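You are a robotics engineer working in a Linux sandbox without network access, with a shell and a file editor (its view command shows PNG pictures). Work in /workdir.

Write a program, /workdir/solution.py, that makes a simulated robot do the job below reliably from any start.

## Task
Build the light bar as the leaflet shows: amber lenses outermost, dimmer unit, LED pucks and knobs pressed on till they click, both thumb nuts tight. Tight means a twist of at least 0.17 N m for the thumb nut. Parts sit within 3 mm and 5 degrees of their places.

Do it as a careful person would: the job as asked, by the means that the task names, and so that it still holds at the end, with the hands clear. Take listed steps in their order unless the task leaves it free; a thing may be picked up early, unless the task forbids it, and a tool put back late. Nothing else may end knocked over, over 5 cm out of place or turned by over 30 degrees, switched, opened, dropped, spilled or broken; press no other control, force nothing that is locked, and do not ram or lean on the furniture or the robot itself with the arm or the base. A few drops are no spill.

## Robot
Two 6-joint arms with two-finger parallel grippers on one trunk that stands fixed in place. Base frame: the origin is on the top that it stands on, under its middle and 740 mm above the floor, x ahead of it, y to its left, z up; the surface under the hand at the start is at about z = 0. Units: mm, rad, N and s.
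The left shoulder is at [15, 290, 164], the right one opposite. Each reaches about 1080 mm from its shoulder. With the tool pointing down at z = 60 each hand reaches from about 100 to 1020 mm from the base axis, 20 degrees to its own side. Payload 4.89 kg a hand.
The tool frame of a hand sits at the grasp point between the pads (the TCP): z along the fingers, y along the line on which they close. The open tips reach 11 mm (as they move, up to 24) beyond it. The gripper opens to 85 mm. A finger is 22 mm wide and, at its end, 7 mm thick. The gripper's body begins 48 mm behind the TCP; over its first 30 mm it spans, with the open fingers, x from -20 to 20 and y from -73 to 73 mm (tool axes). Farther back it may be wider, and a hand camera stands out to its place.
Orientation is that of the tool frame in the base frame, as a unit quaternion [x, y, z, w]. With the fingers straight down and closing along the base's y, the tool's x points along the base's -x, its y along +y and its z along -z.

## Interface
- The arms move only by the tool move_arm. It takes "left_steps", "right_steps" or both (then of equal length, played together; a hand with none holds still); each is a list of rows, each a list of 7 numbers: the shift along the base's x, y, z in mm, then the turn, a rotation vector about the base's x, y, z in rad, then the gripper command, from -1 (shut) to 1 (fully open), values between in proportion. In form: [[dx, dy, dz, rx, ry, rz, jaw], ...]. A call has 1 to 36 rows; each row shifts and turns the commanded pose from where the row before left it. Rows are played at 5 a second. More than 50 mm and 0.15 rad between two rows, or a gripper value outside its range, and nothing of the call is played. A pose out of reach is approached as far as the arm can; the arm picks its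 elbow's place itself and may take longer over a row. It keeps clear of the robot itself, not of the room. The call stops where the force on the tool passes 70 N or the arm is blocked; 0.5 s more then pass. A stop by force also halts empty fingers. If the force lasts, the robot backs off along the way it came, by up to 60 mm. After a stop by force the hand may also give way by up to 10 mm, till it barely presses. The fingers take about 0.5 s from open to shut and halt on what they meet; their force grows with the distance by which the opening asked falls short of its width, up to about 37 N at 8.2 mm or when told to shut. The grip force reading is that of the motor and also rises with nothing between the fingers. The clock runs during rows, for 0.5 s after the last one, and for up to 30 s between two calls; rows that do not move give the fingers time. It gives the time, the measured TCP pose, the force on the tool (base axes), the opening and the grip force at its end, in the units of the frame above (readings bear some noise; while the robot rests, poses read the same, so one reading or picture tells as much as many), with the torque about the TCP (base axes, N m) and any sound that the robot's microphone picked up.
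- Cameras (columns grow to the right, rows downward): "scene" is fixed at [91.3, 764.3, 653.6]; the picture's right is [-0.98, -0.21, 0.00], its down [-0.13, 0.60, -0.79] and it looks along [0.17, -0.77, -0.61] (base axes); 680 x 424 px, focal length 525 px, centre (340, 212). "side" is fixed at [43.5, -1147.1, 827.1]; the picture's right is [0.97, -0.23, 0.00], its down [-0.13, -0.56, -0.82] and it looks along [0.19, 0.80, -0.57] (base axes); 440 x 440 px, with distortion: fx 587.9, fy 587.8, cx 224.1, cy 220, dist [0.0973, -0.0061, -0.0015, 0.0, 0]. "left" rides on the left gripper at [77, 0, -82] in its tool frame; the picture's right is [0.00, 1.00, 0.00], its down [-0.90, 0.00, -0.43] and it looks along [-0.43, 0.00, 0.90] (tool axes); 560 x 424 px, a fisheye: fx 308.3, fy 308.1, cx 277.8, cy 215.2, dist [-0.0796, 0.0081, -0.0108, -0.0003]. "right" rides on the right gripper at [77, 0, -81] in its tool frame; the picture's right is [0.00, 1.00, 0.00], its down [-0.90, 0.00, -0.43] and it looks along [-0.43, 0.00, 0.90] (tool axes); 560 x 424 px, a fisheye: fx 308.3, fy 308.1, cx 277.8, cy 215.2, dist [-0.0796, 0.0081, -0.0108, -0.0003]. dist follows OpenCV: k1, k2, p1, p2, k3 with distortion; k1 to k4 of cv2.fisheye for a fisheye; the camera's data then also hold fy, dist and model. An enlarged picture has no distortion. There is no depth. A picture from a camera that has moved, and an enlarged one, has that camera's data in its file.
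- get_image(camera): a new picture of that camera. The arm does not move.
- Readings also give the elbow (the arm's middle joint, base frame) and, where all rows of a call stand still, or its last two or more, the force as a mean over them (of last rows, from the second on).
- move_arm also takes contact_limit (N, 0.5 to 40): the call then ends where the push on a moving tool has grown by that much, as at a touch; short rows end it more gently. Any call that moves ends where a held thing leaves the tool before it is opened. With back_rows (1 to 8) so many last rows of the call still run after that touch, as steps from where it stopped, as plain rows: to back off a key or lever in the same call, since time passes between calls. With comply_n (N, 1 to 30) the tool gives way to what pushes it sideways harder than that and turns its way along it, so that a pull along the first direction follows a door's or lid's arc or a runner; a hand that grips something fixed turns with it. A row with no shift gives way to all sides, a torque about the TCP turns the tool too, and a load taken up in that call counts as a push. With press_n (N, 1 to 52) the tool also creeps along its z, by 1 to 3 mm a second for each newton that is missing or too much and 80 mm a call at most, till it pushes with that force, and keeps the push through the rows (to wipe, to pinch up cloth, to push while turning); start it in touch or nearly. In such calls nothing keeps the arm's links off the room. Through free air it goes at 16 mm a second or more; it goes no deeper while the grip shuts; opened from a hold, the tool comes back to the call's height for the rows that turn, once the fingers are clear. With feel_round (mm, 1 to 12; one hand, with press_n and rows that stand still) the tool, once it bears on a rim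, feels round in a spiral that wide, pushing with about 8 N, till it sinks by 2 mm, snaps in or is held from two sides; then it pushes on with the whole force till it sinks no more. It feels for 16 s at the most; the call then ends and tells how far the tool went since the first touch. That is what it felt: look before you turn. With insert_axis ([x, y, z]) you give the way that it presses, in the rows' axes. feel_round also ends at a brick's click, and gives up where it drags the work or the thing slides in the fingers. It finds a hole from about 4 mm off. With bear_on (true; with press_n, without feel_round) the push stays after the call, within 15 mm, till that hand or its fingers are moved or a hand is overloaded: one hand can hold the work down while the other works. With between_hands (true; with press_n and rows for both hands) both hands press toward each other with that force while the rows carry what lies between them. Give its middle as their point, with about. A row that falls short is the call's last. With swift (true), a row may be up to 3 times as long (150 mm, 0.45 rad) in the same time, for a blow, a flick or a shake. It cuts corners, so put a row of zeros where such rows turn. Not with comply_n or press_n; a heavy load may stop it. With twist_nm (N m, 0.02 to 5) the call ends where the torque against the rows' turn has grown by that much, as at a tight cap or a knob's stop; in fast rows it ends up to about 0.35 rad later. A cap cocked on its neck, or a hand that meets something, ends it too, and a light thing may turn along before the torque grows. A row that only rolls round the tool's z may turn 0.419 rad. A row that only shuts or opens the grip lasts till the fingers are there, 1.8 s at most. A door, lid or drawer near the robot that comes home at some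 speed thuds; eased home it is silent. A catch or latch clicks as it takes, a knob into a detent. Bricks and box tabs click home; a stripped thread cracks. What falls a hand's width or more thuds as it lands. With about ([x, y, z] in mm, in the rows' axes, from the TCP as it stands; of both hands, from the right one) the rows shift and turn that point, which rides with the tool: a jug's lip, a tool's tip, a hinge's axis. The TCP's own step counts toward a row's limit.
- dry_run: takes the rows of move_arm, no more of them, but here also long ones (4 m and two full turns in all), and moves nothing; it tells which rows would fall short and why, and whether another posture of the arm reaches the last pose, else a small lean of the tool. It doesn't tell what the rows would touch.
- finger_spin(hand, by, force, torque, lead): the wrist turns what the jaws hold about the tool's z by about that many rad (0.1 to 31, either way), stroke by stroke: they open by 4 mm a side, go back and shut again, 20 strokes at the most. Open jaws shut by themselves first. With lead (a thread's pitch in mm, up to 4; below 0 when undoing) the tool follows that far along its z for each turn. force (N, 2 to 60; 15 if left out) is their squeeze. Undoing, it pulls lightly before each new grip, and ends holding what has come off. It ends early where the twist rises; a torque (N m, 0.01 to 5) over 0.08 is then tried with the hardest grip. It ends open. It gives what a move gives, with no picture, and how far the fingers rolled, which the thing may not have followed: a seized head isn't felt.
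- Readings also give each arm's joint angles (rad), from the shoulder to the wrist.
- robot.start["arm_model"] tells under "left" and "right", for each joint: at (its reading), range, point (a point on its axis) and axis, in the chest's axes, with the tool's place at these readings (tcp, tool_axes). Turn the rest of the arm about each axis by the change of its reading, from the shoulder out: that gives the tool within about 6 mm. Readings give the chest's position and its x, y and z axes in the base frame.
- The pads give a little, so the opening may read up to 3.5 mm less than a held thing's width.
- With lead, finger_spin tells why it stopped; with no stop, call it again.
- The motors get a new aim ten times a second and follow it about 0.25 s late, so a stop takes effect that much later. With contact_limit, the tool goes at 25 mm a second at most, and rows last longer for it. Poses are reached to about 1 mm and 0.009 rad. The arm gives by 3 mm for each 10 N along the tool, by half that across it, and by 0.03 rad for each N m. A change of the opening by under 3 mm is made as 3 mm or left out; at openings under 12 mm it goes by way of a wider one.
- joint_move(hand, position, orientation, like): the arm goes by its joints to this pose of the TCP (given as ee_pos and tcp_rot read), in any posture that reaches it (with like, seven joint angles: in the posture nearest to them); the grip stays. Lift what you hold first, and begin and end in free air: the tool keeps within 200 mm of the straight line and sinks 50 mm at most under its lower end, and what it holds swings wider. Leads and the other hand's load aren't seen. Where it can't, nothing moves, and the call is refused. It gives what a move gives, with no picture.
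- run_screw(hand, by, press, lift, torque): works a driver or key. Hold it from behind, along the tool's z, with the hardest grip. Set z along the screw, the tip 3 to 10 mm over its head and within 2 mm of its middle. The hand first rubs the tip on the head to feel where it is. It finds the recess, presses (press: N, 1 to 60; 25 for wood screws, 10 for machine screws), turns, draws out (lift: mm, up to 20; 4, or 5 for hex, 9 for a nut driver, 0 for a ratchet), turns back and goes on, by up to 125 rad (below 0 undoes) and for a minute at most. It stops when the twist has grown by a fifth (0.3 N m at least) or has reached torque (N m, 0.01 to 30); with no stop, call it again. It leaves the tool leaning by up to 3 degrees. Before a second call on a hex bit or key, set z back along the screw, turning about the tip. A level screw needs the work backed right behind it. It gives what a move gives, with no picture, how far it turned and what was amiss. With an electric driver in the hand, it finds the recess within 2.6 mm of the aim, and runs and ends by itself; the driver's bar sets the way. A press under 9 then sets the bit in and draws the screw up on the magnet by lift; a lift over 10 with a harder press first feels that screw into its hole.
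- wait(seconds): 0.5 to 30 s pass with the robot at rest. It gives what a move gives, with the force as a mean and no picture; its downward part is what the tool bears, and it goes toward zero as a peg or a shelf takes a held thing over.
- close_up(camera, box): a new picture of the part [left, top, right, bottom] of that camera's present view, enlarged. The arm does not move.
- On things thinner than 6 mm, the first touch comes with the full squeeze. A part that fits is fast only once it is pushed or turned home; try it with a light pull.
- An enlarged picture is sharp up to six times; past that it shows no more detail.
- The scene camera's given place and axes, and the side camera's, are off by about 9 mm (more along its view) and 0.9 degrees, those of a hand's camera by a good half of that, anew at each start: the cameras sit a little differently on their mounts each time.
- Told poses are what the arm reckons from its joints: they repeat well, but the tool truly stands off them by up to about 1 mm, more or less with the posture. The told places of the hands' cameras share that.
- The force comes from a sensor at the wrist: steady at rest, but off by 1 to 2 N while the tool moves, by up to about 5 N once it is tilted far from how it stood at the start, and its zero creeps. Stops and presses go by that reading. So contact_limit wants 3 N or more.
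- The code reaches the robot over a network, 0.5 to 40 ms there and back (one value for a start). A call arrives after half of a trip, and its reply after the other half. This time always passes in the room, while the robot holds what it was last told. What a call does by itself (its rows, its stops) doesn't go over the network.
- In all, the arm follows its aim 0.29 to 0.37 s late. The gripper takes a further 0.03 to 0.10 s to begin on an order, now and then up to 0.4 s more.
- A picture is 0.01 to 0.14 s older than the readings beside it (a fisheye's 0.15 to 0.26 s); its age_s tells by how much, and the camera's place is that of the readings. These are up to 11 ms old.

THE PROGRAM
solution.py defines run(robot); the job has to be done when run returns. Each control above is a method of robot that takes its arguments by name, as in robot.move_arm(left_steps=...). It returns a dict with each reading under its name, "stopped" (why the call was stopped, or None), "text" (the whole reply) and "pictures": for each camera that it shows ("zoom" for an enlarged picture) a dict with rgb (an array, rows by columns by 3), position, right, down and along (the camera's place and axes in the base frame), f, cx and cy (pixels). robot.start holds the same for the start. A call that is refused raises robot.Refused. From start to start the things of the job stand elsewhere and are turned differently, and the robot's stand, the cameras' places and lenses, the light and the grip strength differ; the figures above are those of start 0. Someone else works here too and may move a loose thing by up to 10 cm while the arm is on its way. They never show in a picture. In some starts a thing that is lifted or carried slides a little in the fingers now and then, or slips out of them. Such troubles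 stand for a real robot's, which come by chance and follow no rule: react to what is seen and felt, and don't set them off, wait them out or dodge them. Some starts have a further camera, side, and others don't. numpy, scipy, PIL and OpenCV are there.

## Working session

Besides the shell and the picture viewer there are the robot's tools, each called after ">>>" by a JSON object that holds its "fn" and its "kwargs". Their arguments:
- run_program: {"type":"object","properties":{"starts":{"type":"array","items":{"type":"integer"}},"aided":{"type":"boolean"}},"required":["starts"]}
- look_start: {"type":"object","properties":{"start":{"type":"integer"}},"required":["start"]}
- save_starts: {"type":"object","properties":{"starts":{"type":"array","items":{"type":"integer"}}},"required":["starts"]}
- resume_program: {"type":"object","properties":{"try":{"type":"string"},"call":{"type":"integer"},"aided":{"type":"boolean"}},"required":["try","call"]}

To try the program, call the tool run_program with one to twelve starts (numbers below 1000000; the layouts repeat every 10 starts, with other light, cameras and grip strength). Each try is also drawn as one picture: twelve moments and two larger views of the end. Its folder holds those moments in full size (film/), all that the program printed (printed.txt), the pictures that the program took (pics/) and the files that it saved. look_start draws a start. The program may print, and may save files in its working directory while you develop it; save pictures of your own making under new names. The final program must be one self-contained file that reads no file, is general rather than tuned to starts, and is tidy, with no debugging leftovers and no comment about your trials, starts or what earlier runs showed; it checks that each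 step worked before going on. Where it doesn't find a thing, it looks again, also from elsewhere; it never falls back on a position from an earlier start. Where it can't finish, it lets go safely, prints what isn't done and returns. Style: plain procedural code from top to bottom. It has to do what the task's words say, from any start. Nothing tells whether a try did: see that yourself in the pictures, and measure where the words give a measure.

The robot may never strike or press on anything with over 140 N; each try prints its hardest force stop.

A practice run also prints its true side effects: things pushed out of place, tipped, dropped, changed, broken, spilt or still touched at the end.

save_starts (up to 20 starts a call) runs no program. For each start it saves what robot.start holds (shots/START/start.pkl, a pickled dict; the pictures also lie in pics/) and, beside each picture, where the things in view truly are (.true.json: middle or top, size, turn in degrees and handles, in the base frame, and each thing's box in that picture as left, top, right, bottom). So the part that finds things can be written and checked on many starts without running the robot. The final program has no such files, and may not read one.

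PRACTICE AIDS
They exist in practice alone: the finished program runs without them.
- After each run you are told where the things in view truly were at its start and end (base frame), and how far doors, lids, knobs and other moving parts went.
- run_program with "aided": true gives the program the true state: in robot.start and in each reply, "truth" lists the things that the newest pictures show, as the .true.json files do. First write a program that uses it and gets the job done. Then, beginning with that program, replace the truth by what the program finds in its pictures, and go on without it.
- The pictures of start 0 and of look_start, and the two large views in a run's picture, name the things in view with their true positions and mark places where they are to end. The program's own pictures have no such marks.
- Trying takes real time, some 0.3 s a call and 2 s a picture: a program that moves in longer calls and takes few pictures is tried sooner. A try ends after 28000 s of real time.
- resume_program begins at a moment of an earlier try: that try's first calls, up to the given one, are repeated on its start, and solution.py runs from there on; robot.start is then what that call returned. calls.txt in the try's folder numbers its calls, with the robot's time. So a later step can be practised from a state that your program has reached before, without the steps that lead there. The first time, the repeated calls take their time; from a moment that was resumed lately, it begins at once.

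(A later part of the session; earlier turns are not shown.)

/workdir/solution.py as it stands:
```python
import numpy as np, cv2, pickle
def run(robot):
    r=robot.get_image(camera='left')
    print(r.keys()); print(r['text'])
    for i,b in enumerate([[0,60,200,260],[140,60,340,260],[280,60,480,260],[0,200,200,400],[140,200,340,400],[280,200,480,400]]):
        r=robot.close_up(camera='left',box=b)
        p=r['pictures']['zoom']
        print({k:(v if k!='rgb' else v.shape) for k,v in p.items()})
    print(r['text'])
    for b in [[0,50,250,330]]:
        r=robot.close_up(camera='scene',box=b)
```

View /workdir/v/a.png

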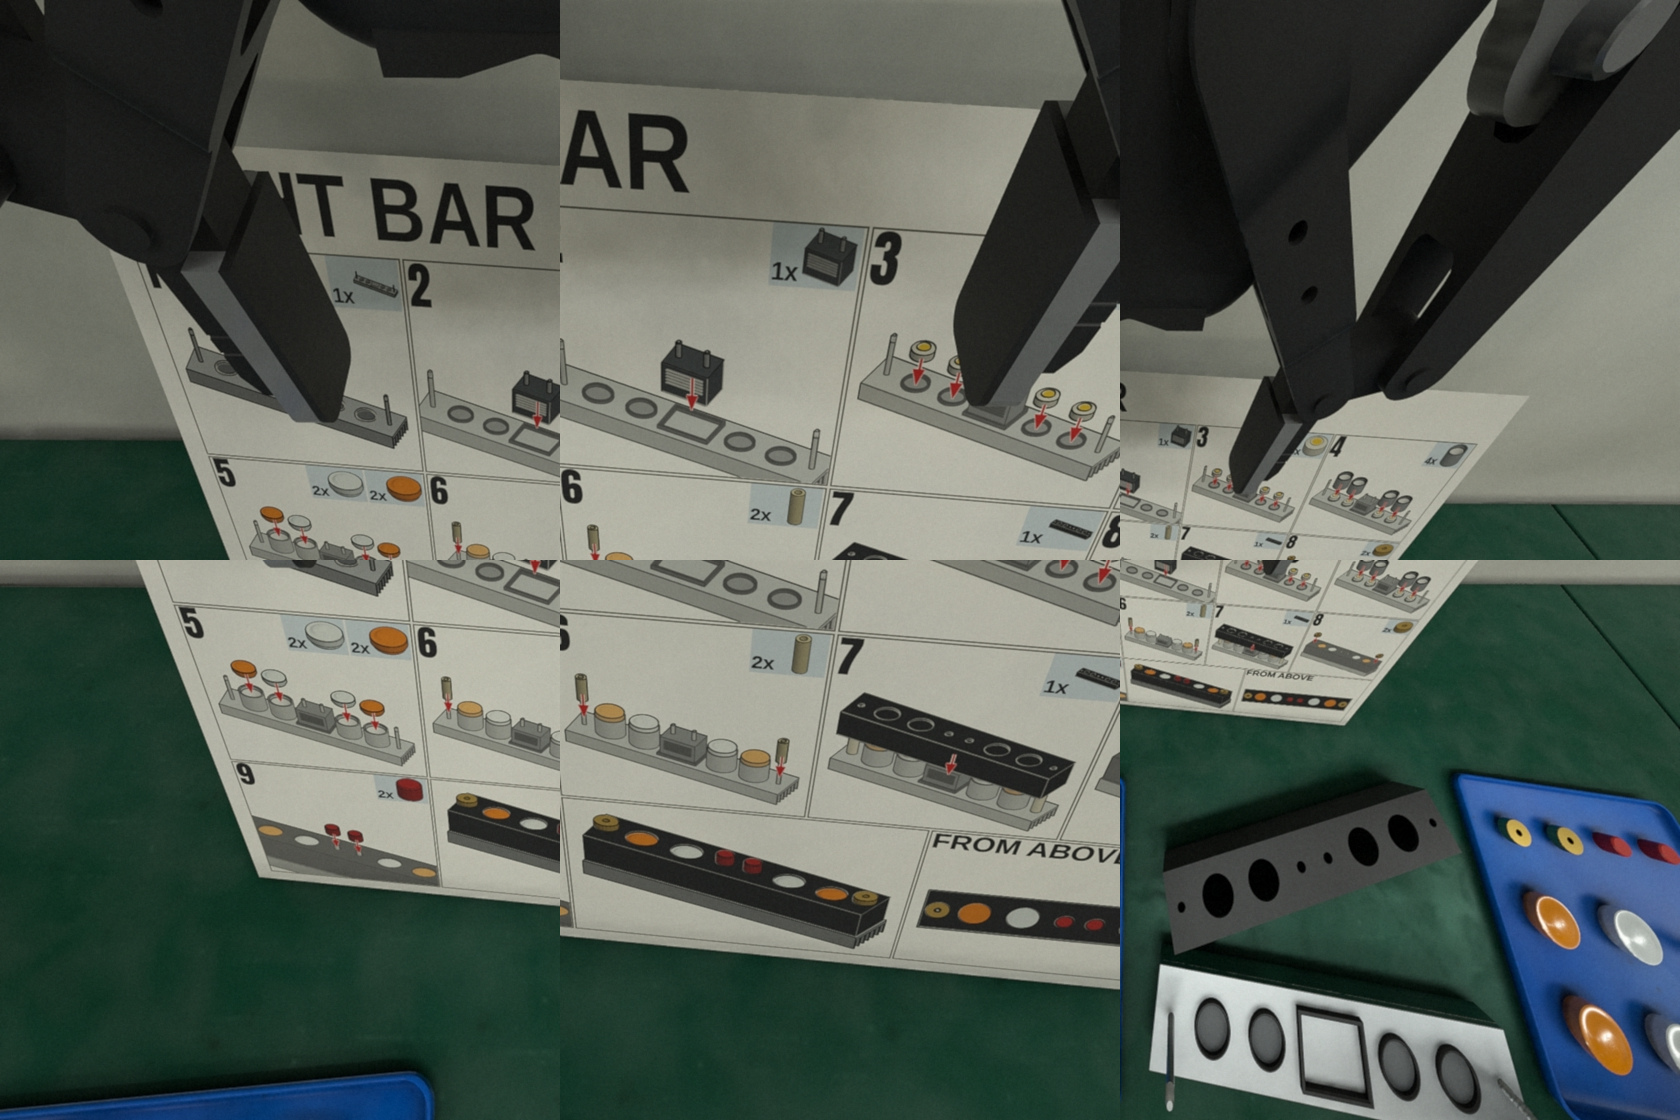

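View /workdir/runs/002_start0/film.png

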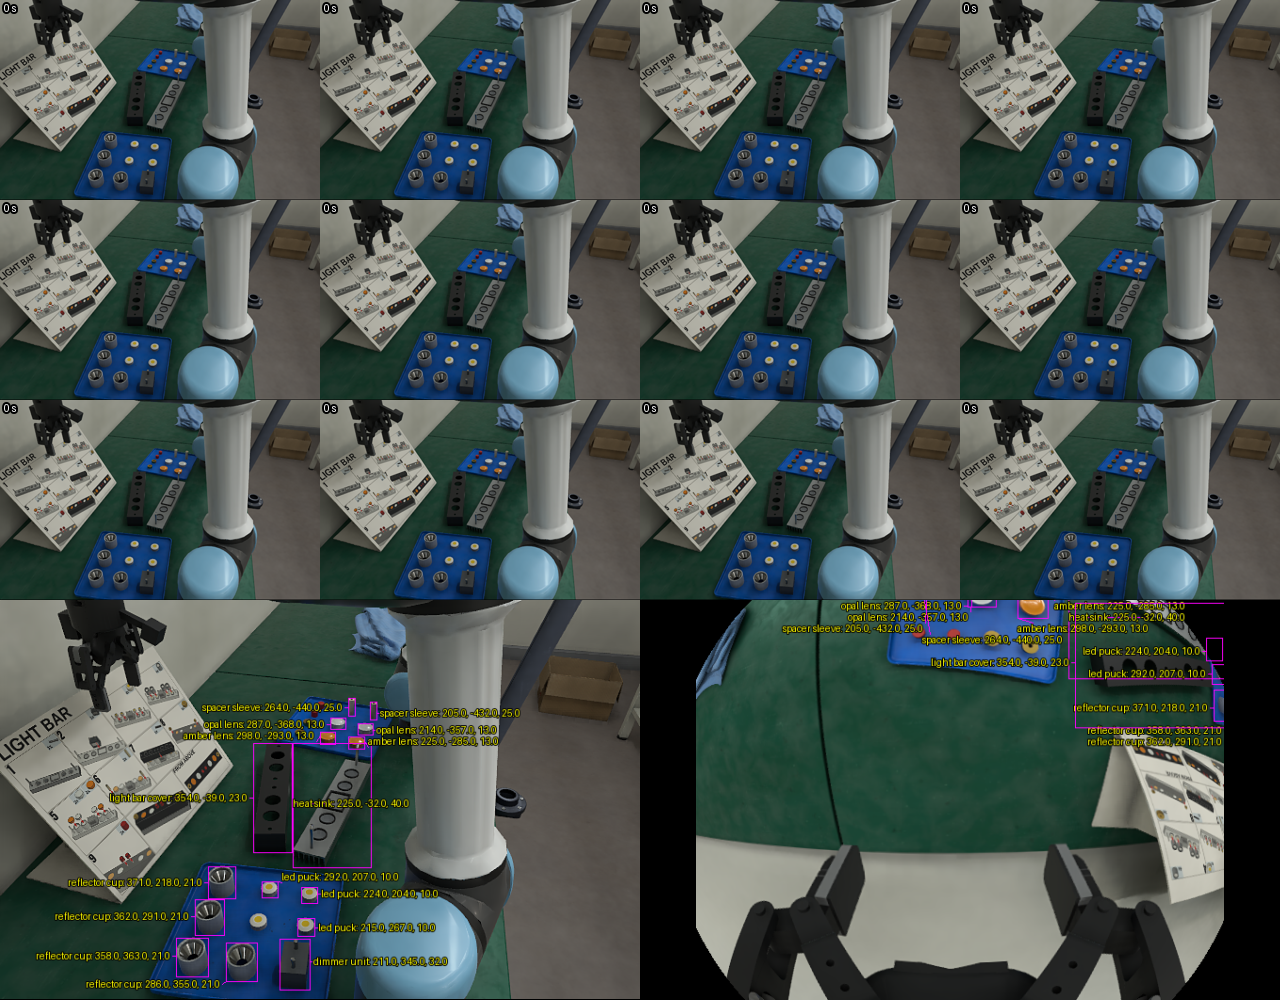

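```bash
cd /workdir; cat > explib.py <<'EOF'
import numpy as np, cv2, pickle, time
from scipy.spatial.transform import Rotation as Rot
DOWN=np.array([[-1.,0,0],[0,1,0],[0,0,-1]])
S={}
def Rz(a): return Rot.from_euler('z',a,degrees=True).as_matrix()
def Ry(a): return Rot.from_euler('y',a,degrees=True).as_matrix()
def Rx(a): return Rot.from_euler('x',a,degrees=True).as_matrix()
def pose(h):
    r=S['r']; return np.array(r[h+'_ee_pos'],float),Rot.from_quat(r[h+'_tcp_rot']).as_matrix()
def goto(robot,h,p,R,jaw=1,step=40,**kw):
    p0,R0=pose(h); d=np.array(p)-p0; w=Rot.from_matrix(R@R0.T).as_rotvec()
    n=max(1,int(np.ceil(max(np.linalg.norm(d)/step,np.linalg.norm(w)/0.14))))
    rows=[list(map(float,[*(d/n),*(w/n),jaw]))]*n
    while rows:
        S['r']=robot.move_arm(**{h+'_steps':rows[:36]},**kw); rows=rows[36:]
        if S['r']['stopped']: print('STOP',S['r']['stopped']); break
    return S['r']
def campose(tgt,yaw,tilt,dist):
    # tool pose so that the camera looks at tgt from dist; tool tilted about its y by tilt
    R=Rz(yaw)@Ry(tilt)@DOWN
    al=R@np.array([-0.4316,0,0.9021]); c=np.array(tgt)-dist*al
    return c-R@np.array([77,0,-82.]),R
SAVE=[]
def zoom(robot,h,box,name=''):
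    r=robot.close_up(camera=h,box=box); p=dict(r['pictures']['zoom']); p['name']=name; p['hand']=h; p['state']={k:v for k,v in S['r'].items() if k not in('pictures','arm_model')}
    SAVE.append(p); return p
def cbox(w,cx=278,cy=215): return [int(cx-w/2),int(cy-w/2),int(cx+w/2),int(cy+w/2)]
EOF
cat > e1.py <<'EOF'
def run(robot):
    S['r']=robot.start
    t=time.time()
    p,R=pose('left')
    r=goto(robot,'left',[420,107,330],R)
    print(time.time()-t, r.keys(), r['pictures'].keys() if 'pictures' in r else None); print(r['text'])
    # leaflet
    for yaw,tilt,d,tg,ws in [(0,-25,330,[530,20,100],[330])]:
        p,R=campose(tg,yaw,tilt,d); print(p)
        goto(robot,'left',p,R)
        for w in ws: zoom(robot,'left',cbox(w),'leaf')
    views=[([225,-32,20],0,20,300,[330,100]),([225,-32,20],0,20,200,[100]),([235,70,20],0,20,200,[100]),([240,100,45],0,-20,200,[130]),([225,-32,20],0,-20,200,[130]),
           ([354,-39,46],0,20,300,[330,100]),
           ([285,280,10],0,10,330,[300]),([211,345,32],-60,0,230,[110]),([211,345,32],-130,0,230,[110]),([292,207,10],0,0,200,[70]),([292,207,10],0,-30,200,[70]),([371,218,20],0,20,200,[90]),([371,218,20],0,-30,200,[90])]
    for tg,yaw,tilt,d,ws in views:
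        p,R=campose(tg,yaw,tilt,d); 
        p0,R0=pose('left')
        r=goto(robot,'left',p,R); print(p.round(),r['left_ee_pos'],r['left_joint angles'])
        for w in ws: zoom(robot,'left',cbox(w))
    goto(robot,'left',[300,300,300],DOWN)
    views=[([290,-365,10],0,10,330,[300]),([298,-293,13],0,20,200,[90]),([298,-293,13],0,-30,200,[90]),([365,-330,10],0,20,200,[150]),([365,-330,10],0,-30,200,[150]),([350,-420,10],0,20,200,[150]),([350,-420,10],0,-30,200,[150]),([264,-440,25],0,20,220,[90])]
    for tg,yaw,tilt,d,ws in views:
        p,R=campose(tg,yaw,tilt,d); 
        r=goto(robot,'right',p,R); print(p.round(),r['right_ee_pos'],r['right_joint angles'])
        for w in ws: zoom(robot,'right',cbox(w))
    pickle.dump(SAVE,open('save.pkl','wb'))
    print(time.time()-t)
EOF
cat explib.py e1.py > solution.py
```

```text
(no output)
```

>>> {"fn": "run_program", "kwargs": {"starts": [0]}}

```text
start 0: the program ran to its end; ended at 41 s after 48 calls; force stops 0; side effects: none; picture: runs/003_start0/film.png
truly, at the start (base frame, mm): heat sink middle [225.0, -32.0, 40.0], turned -97.0 degrees; reflector cup middle [286.0, 355.0, 21.0], turned -85.0 degrees; amber lens middle [225.0, -285.0, 13.0], turned -97.0 degrees; reflector cup middle [358.0, 363.0, 21.0], turned -85.0 degrees; opal lens middle [287.0, -368.0, 13.0], turned -97.0 degrees; reflector cup middle [362.0, 291.0, 21.0], turned -85.0 degrees; opal lens middle [214.0, -357.0, 13.0], turned -97.0 degrees; reflector cup middle [371.0, 218.0, 21.0], turned -85.0 degrees; amber lens middle [298.0, -293.0, 13.0], turned -97.0 degrees; light bar cover middle [354.0, -39.0, 23.0], turned -77.0 degrees; spacer sleeve middle [205.0, -432.0, 25.0], turned -97.0 degrees; spacer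 sleeve middle [264.0, -440.0, 25.0], turned -97.0 degrees; dimmer unit middle [211.0, 345.0, 32.0], turned -82.0 degrees; led puck middle [215.0, 267.0, 10.0], turned -85.0 degrees; led puck middle [224.0, 204.0, 10.0], turned -85.0 degrees; led puck middle [292.0, 207.0, 10.0], turned -85.0 degrees
truly, at the end (base frame, mm): heat sink middle [225.0, -32.0, 40.0], turned -97.0 degrees; reflector cup middle [286.0, 355.0, 21.0], turned -85.0 degrees; amber lens middle [225.0, -285.0, 13.0], turned -97.0 degrees; reflector cup middle [358.0, 363.0, 21.0], turned -85.0 degrees; opal lens middle [287.0, -368.0, 13.0], turned -97.0 degrees; reflector cup middle [362.0, 291.0, 21.0], turned -85.0 degrees; opal lens middle [214.0, -357.0, 13.0], turned -97.0 degrees; reflector cup middle [371.0, 218.0, 21.0], turned -85.0 degrees; amber lens middle [298.0, -293.0, 13.0], turned -97.0 degrees; light bar cover middle [354.0, -39.0, 23.0], turned -77.0 degrees; spacer sleeve middle [205.0, -432.0, 25.0], turned -97.0 degrees; spacer sleeve middle [264.0, -440.0, 25.0], turned -97.0 degrees; dimmer unit middle [211.0, 345.0, 32.0], turned -82.0 degrees; led puck middle [215.0, 267.0, 10.0], turned -85.0 degrees; led puck middle [224.0, 204.0, 10.0], turned -85.0 degrees; led puck middle [292.0, 207.0, 10.0], turned -85.0 degrees
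nt angles: [0.431, -0.082, 0.0, 1.693, 1.613, 1.571, 0.431]
left_elbow: [25.0, 428.1, 588.1]
right_ee_pos: [496.9, -404.7, 339.4]
right_tcp_rot: [0.0, 1.0, -0.001, -0.001]
right_contact_force: [-0.1, -0.1, 0.2]
right_ft_torque: [0.01, -0.01, 0.0]
right_gripper_width: 85.1
right_grasp_force: 0.1
right_joint angles: [-0.276, -0.178, 0.0, 1.751, 1.573, 1.573, -0.276]
right_elbow: [-11.1, -393.1, 581.8]
left joints allow a turn about the tool's z of: [3.491, -2.618]
chest position: [0.0, 0.1, 164.1]
chest axes: [[1.0, 0.0001, 0.0], [-0.0001, 1.0, 0.0], [0.0, 0.0, 1.0]]
[379.54629338  20.         267.83317788]
[240. -32. 215.] [240.5, -32.6, 215.4] [0.784, 0.08, 0.0, 1.801, 1.637, 1.325, 0.749]
[250. -32. 116.] [249.7, -31.5, 115.7] [0.77, 0.201, 0.0, 1.941, 1.88, 1.328, 0.742]
[260.  70. 116.] [260.0, 69.3, 115.8] [0.592, 0.016, 0.0, 2.142, 1.868, 1.381, 0.56]
[198. 100. 134.] [197.9, 100.0, 134.5] [0.979, -0.281, 0.0, 2.478, 2.391, 1.862, 0.953]
[183. -32. 109.] [182.4, -31.8, 109.0] [1.183, 0.105, 0.0, 2.203, 2.442, 1.892, 1.162]
[369. -39. 241.] [369.0, -38.6, 241.2] [0.637, 0.255, 0.0, 1.52, 1.492, 1.358, 0.604]
[258. 280. 234.] [258.0, 279.0, 233.6] [0.028, -0.618, 0.0, 2.243, 1.45, 1.564, 0.026]
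[200. 364. 157.] [221.7, 333.1, 186.2] [-0.253, -0.946, 0.0, 2.466, 1.47, 1.609, -0.904]
[225. 362. 157.] [221.7, 332.9, 185.3] [-0.25, -0.944, 0.0, 2.468, 1.473, 1.611, -0.932]
[283. 207. 108.] [282.8, 206.8, 108.4] [0.314, -0.365, 0.0, 2.501, 2.129, 1.571, 0.312]
[235. 207.  91.] [247.2, 207.4, 94.9] [0.538, -0.504, 0.0, 2.77, 2.609, 1.768, 0.503]
[396. 218. 116.] [395.5, 217.6, 116.0] [0.157, 0.047, 0.0, 2.093, 1.796, 1.517, 0.148]
[314. 218. 101.] [315.4, 219.1, 101.0] [0.387, -0.333, 0.0, 2.773, 2.92, 1.756, 0.34]
[ 263. -365.  234.] [263.3, -364.9, 233.2] [-0.344, -0.717, 0.0, 2.279, 1.403, 1.627, -0.339]
[ 323. -293.  109.] [322.5, -292.8, 109.5] [-0.017, -0.188, 0.0, 2.327, 1.78, 1.58, -0.017]
[ 241. -293.   94.] [270.8, -292.8, 99.5] [-0.044, -0.808, 0.0, 2.749, 2.145, 1.562, -0.044]
[ 390. -330.  106.] [390.3, -330.2, 104.7] [-0.11, -0.038, 0.0, 2.213, 1.829, 1.607, -0.105]
[ 308. -330.   91.] [329.7, -330.3, 95.2] [-0.232, -0.648, 0.0, 2.766, 2.402, 1.506, -0.218]
[ 375. -420.  106.] [374.3, -419.2, 105.4] [-0.347, -0.106, 0.0, 2.276, 1.84, 1.681, -0.325]
[ 293. -420.   91.] [318.8, -420.0, 95.7] [-0.73, -0.84, 0.0, 2.763, 2.105, 1.41, -0.714]
[ 287. -440.  141.] [287.5, -439.6, 140.6] [-0.506, -0.431, 0.0, 2.4, 1.669, 1.74, -0.482]
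22.136073112487793
```

```bash
cd /workdir; head -c 1500 runs/003_start0/printed.txt; ls runs/003_start0 runs/003_start0/pics | tr '\n' ' '; cat > mont.py <<'EOF'
import cv2,numpy as np,pickle,sys
def mont(ims,cols,out,size=None,labels=None):
    ims=[i.copy() for i in ims]
    if size: ims=[cv2.resize(i,(size,int(size*i.shape[0]/i.shape[1])),interpolation=cv2.INTER_AREA) for i in ims]
    H=max(i.shape[0] for i in ims);W=max(i.shape[1] for i in ims)
    rows=(len(ims)+cols-1)//cols
    M=np.zeros((rows*H,cols*W,3),np.uint8)
    for k,i in enumerate(ims):
        if labels is not None: cv2.putText(i,str(labels[k]),(5,18),0,0.6,(0,255,255),2)
        M[k//cols*H:k//cols*H+i.shape[0],k%cols*W:k%cols*W+i.shape[1]]=i
    cv2.imwrite(out,M)
if __name__=='__main__':
    P=pickle.load(open(sys.argv[1],'rb')); idx=eval(sys.argv[2]); idx=[i for i in idx if i<len(P)]
    mont([P[i]['rgb'][...,::-1] for i in idx],int(sys.argv[3]),sys.argv[4],int(sys.argv[5]) if len(sys.argv)>5 else None,idx)
EOF
python3 mont.py runs/003_start0/save.pkl "range(0,9)" 3 v/a.png;python3 mont.py runs/003_start0/save.pkl "range(9,18)" 3 v/b.png;python3 mont.py runs/003_start0/save.pkl "range(18,27)" 3 v/c.png
```

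```text
0.4150369167327881 dict_keys(['stopped', 'text', 'time', 'left_ee_pos', 'left_tcp_rot', 'left_contact_force', 'left_ft_torque', 'left_gripper_width', 'left_grasp_force', 'left_joint angles', 'left_elbow', 'right_ee_pos', 'right_tcp_rot', 'right_contact_force', 'right_ft_torque', 'right_gripper_width', 'right_grasp_force', 'right_joint angles', 'right_elbow', "left joints allow a turn about the tool's z of", 'chest position', 'chest axes', 'pictures']) dict_keys([])
time: 1.5
left_ee_pos: [419.3, 107.2, 330.1]
left_tcp_rot: [0.0, 1.0, 0.0, 0.001]
left_contact_force: [-0.2, 0.2, -0.3]
left_ft_torque: [-0.03, -0.01, 0.01]
left_gripper_width: 85.1
left_grasp_force: 0.1
left_joint angles: [0.431, -0.082, 0.0, 1.693, 1.613, 1.571, 0.431]
left_elbow: [25.0, 428.1, 588.1]
right_ee_pos: [496.9, -404.7, 339.4]
right_tcp_rot: [0.0, 1.0, -0.001, -0.001]
right_contact_force: [-0.1, -0.1, 0.2]
right_ft_torque: [0.01, -0.01, 0.0]
right_gripper_width: 85.1
right_grasp_force: 0.1
right_joint angles: [-0.276, -0.178, 0.0, 1.751, 1.573, 1.573, -0.276]
right_elbow: [-11.1, -393.1, 581.8]
left joints allow a turn about the tool's z of: [3.491, -2.618]
chest position: [0.0, 0.1, 164.1]
chest axes: [[1.0, 0.0001, 0.0], [-0.0001, 1.0, 0.0], [0.0, 0.0, 1.0]]
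[379.54629338  20.         267.83317788]
[240. -32. 215.] [240.5, -32.6, 215.4] [0.784, 0.08, 0.0, 1.801, 1.637, 1.325, 0.749]
[250. -32. 116.] [249.7, -31.5, 115.7] [0.77, 0.201, 0.0, 1.941, 1.88, 1.328, 0.742]
[260.  70. 116.] [260.0, 69.3, 115runs/003_start0: calls.txt film film.png pics printed.txt save.pkl solution.py  runs/003_start0/pics: 000_left.json 000_left.png 000_right.json 000_right.png 000_scene.json 000_scene.png 000_side.json 000_side.png 003_zoom.json 003_zoom.png 006_zoom.json 006_zoom.png 007_zoom.json 007_zoom.png 009_zoom.json 009_zoom.png 011_zoom.json 011_zoom.png 013_zoom.json 013_zoom.png 016_zoom.json 016_zoom.png 018_zoom.json 018_zoom.png 019_zoom.json 019_zoom.png 021_zoom.json 021_zoom.png 024_zoom.json 024_zoom.png 026_zoom.json 026_zoom.png 028_zoom.json 028_zoom.png 030_zoom.json 030_zoom.png 033_zoom.json 033_zoom.png 035_zoom.json 035_zoom.png 039_zoom.json 039_zoom.png 041_zoom.json 041_zoom.png 043_zoom.json 043_zoom.png 045_zoom.json 045_zoom.png 048_zoom.json 048_zoom.png 050_zoom.json 050_zoom.png 052_zoom.json 052_zoom.png 055_zoom.json 055_zoom.png 
```

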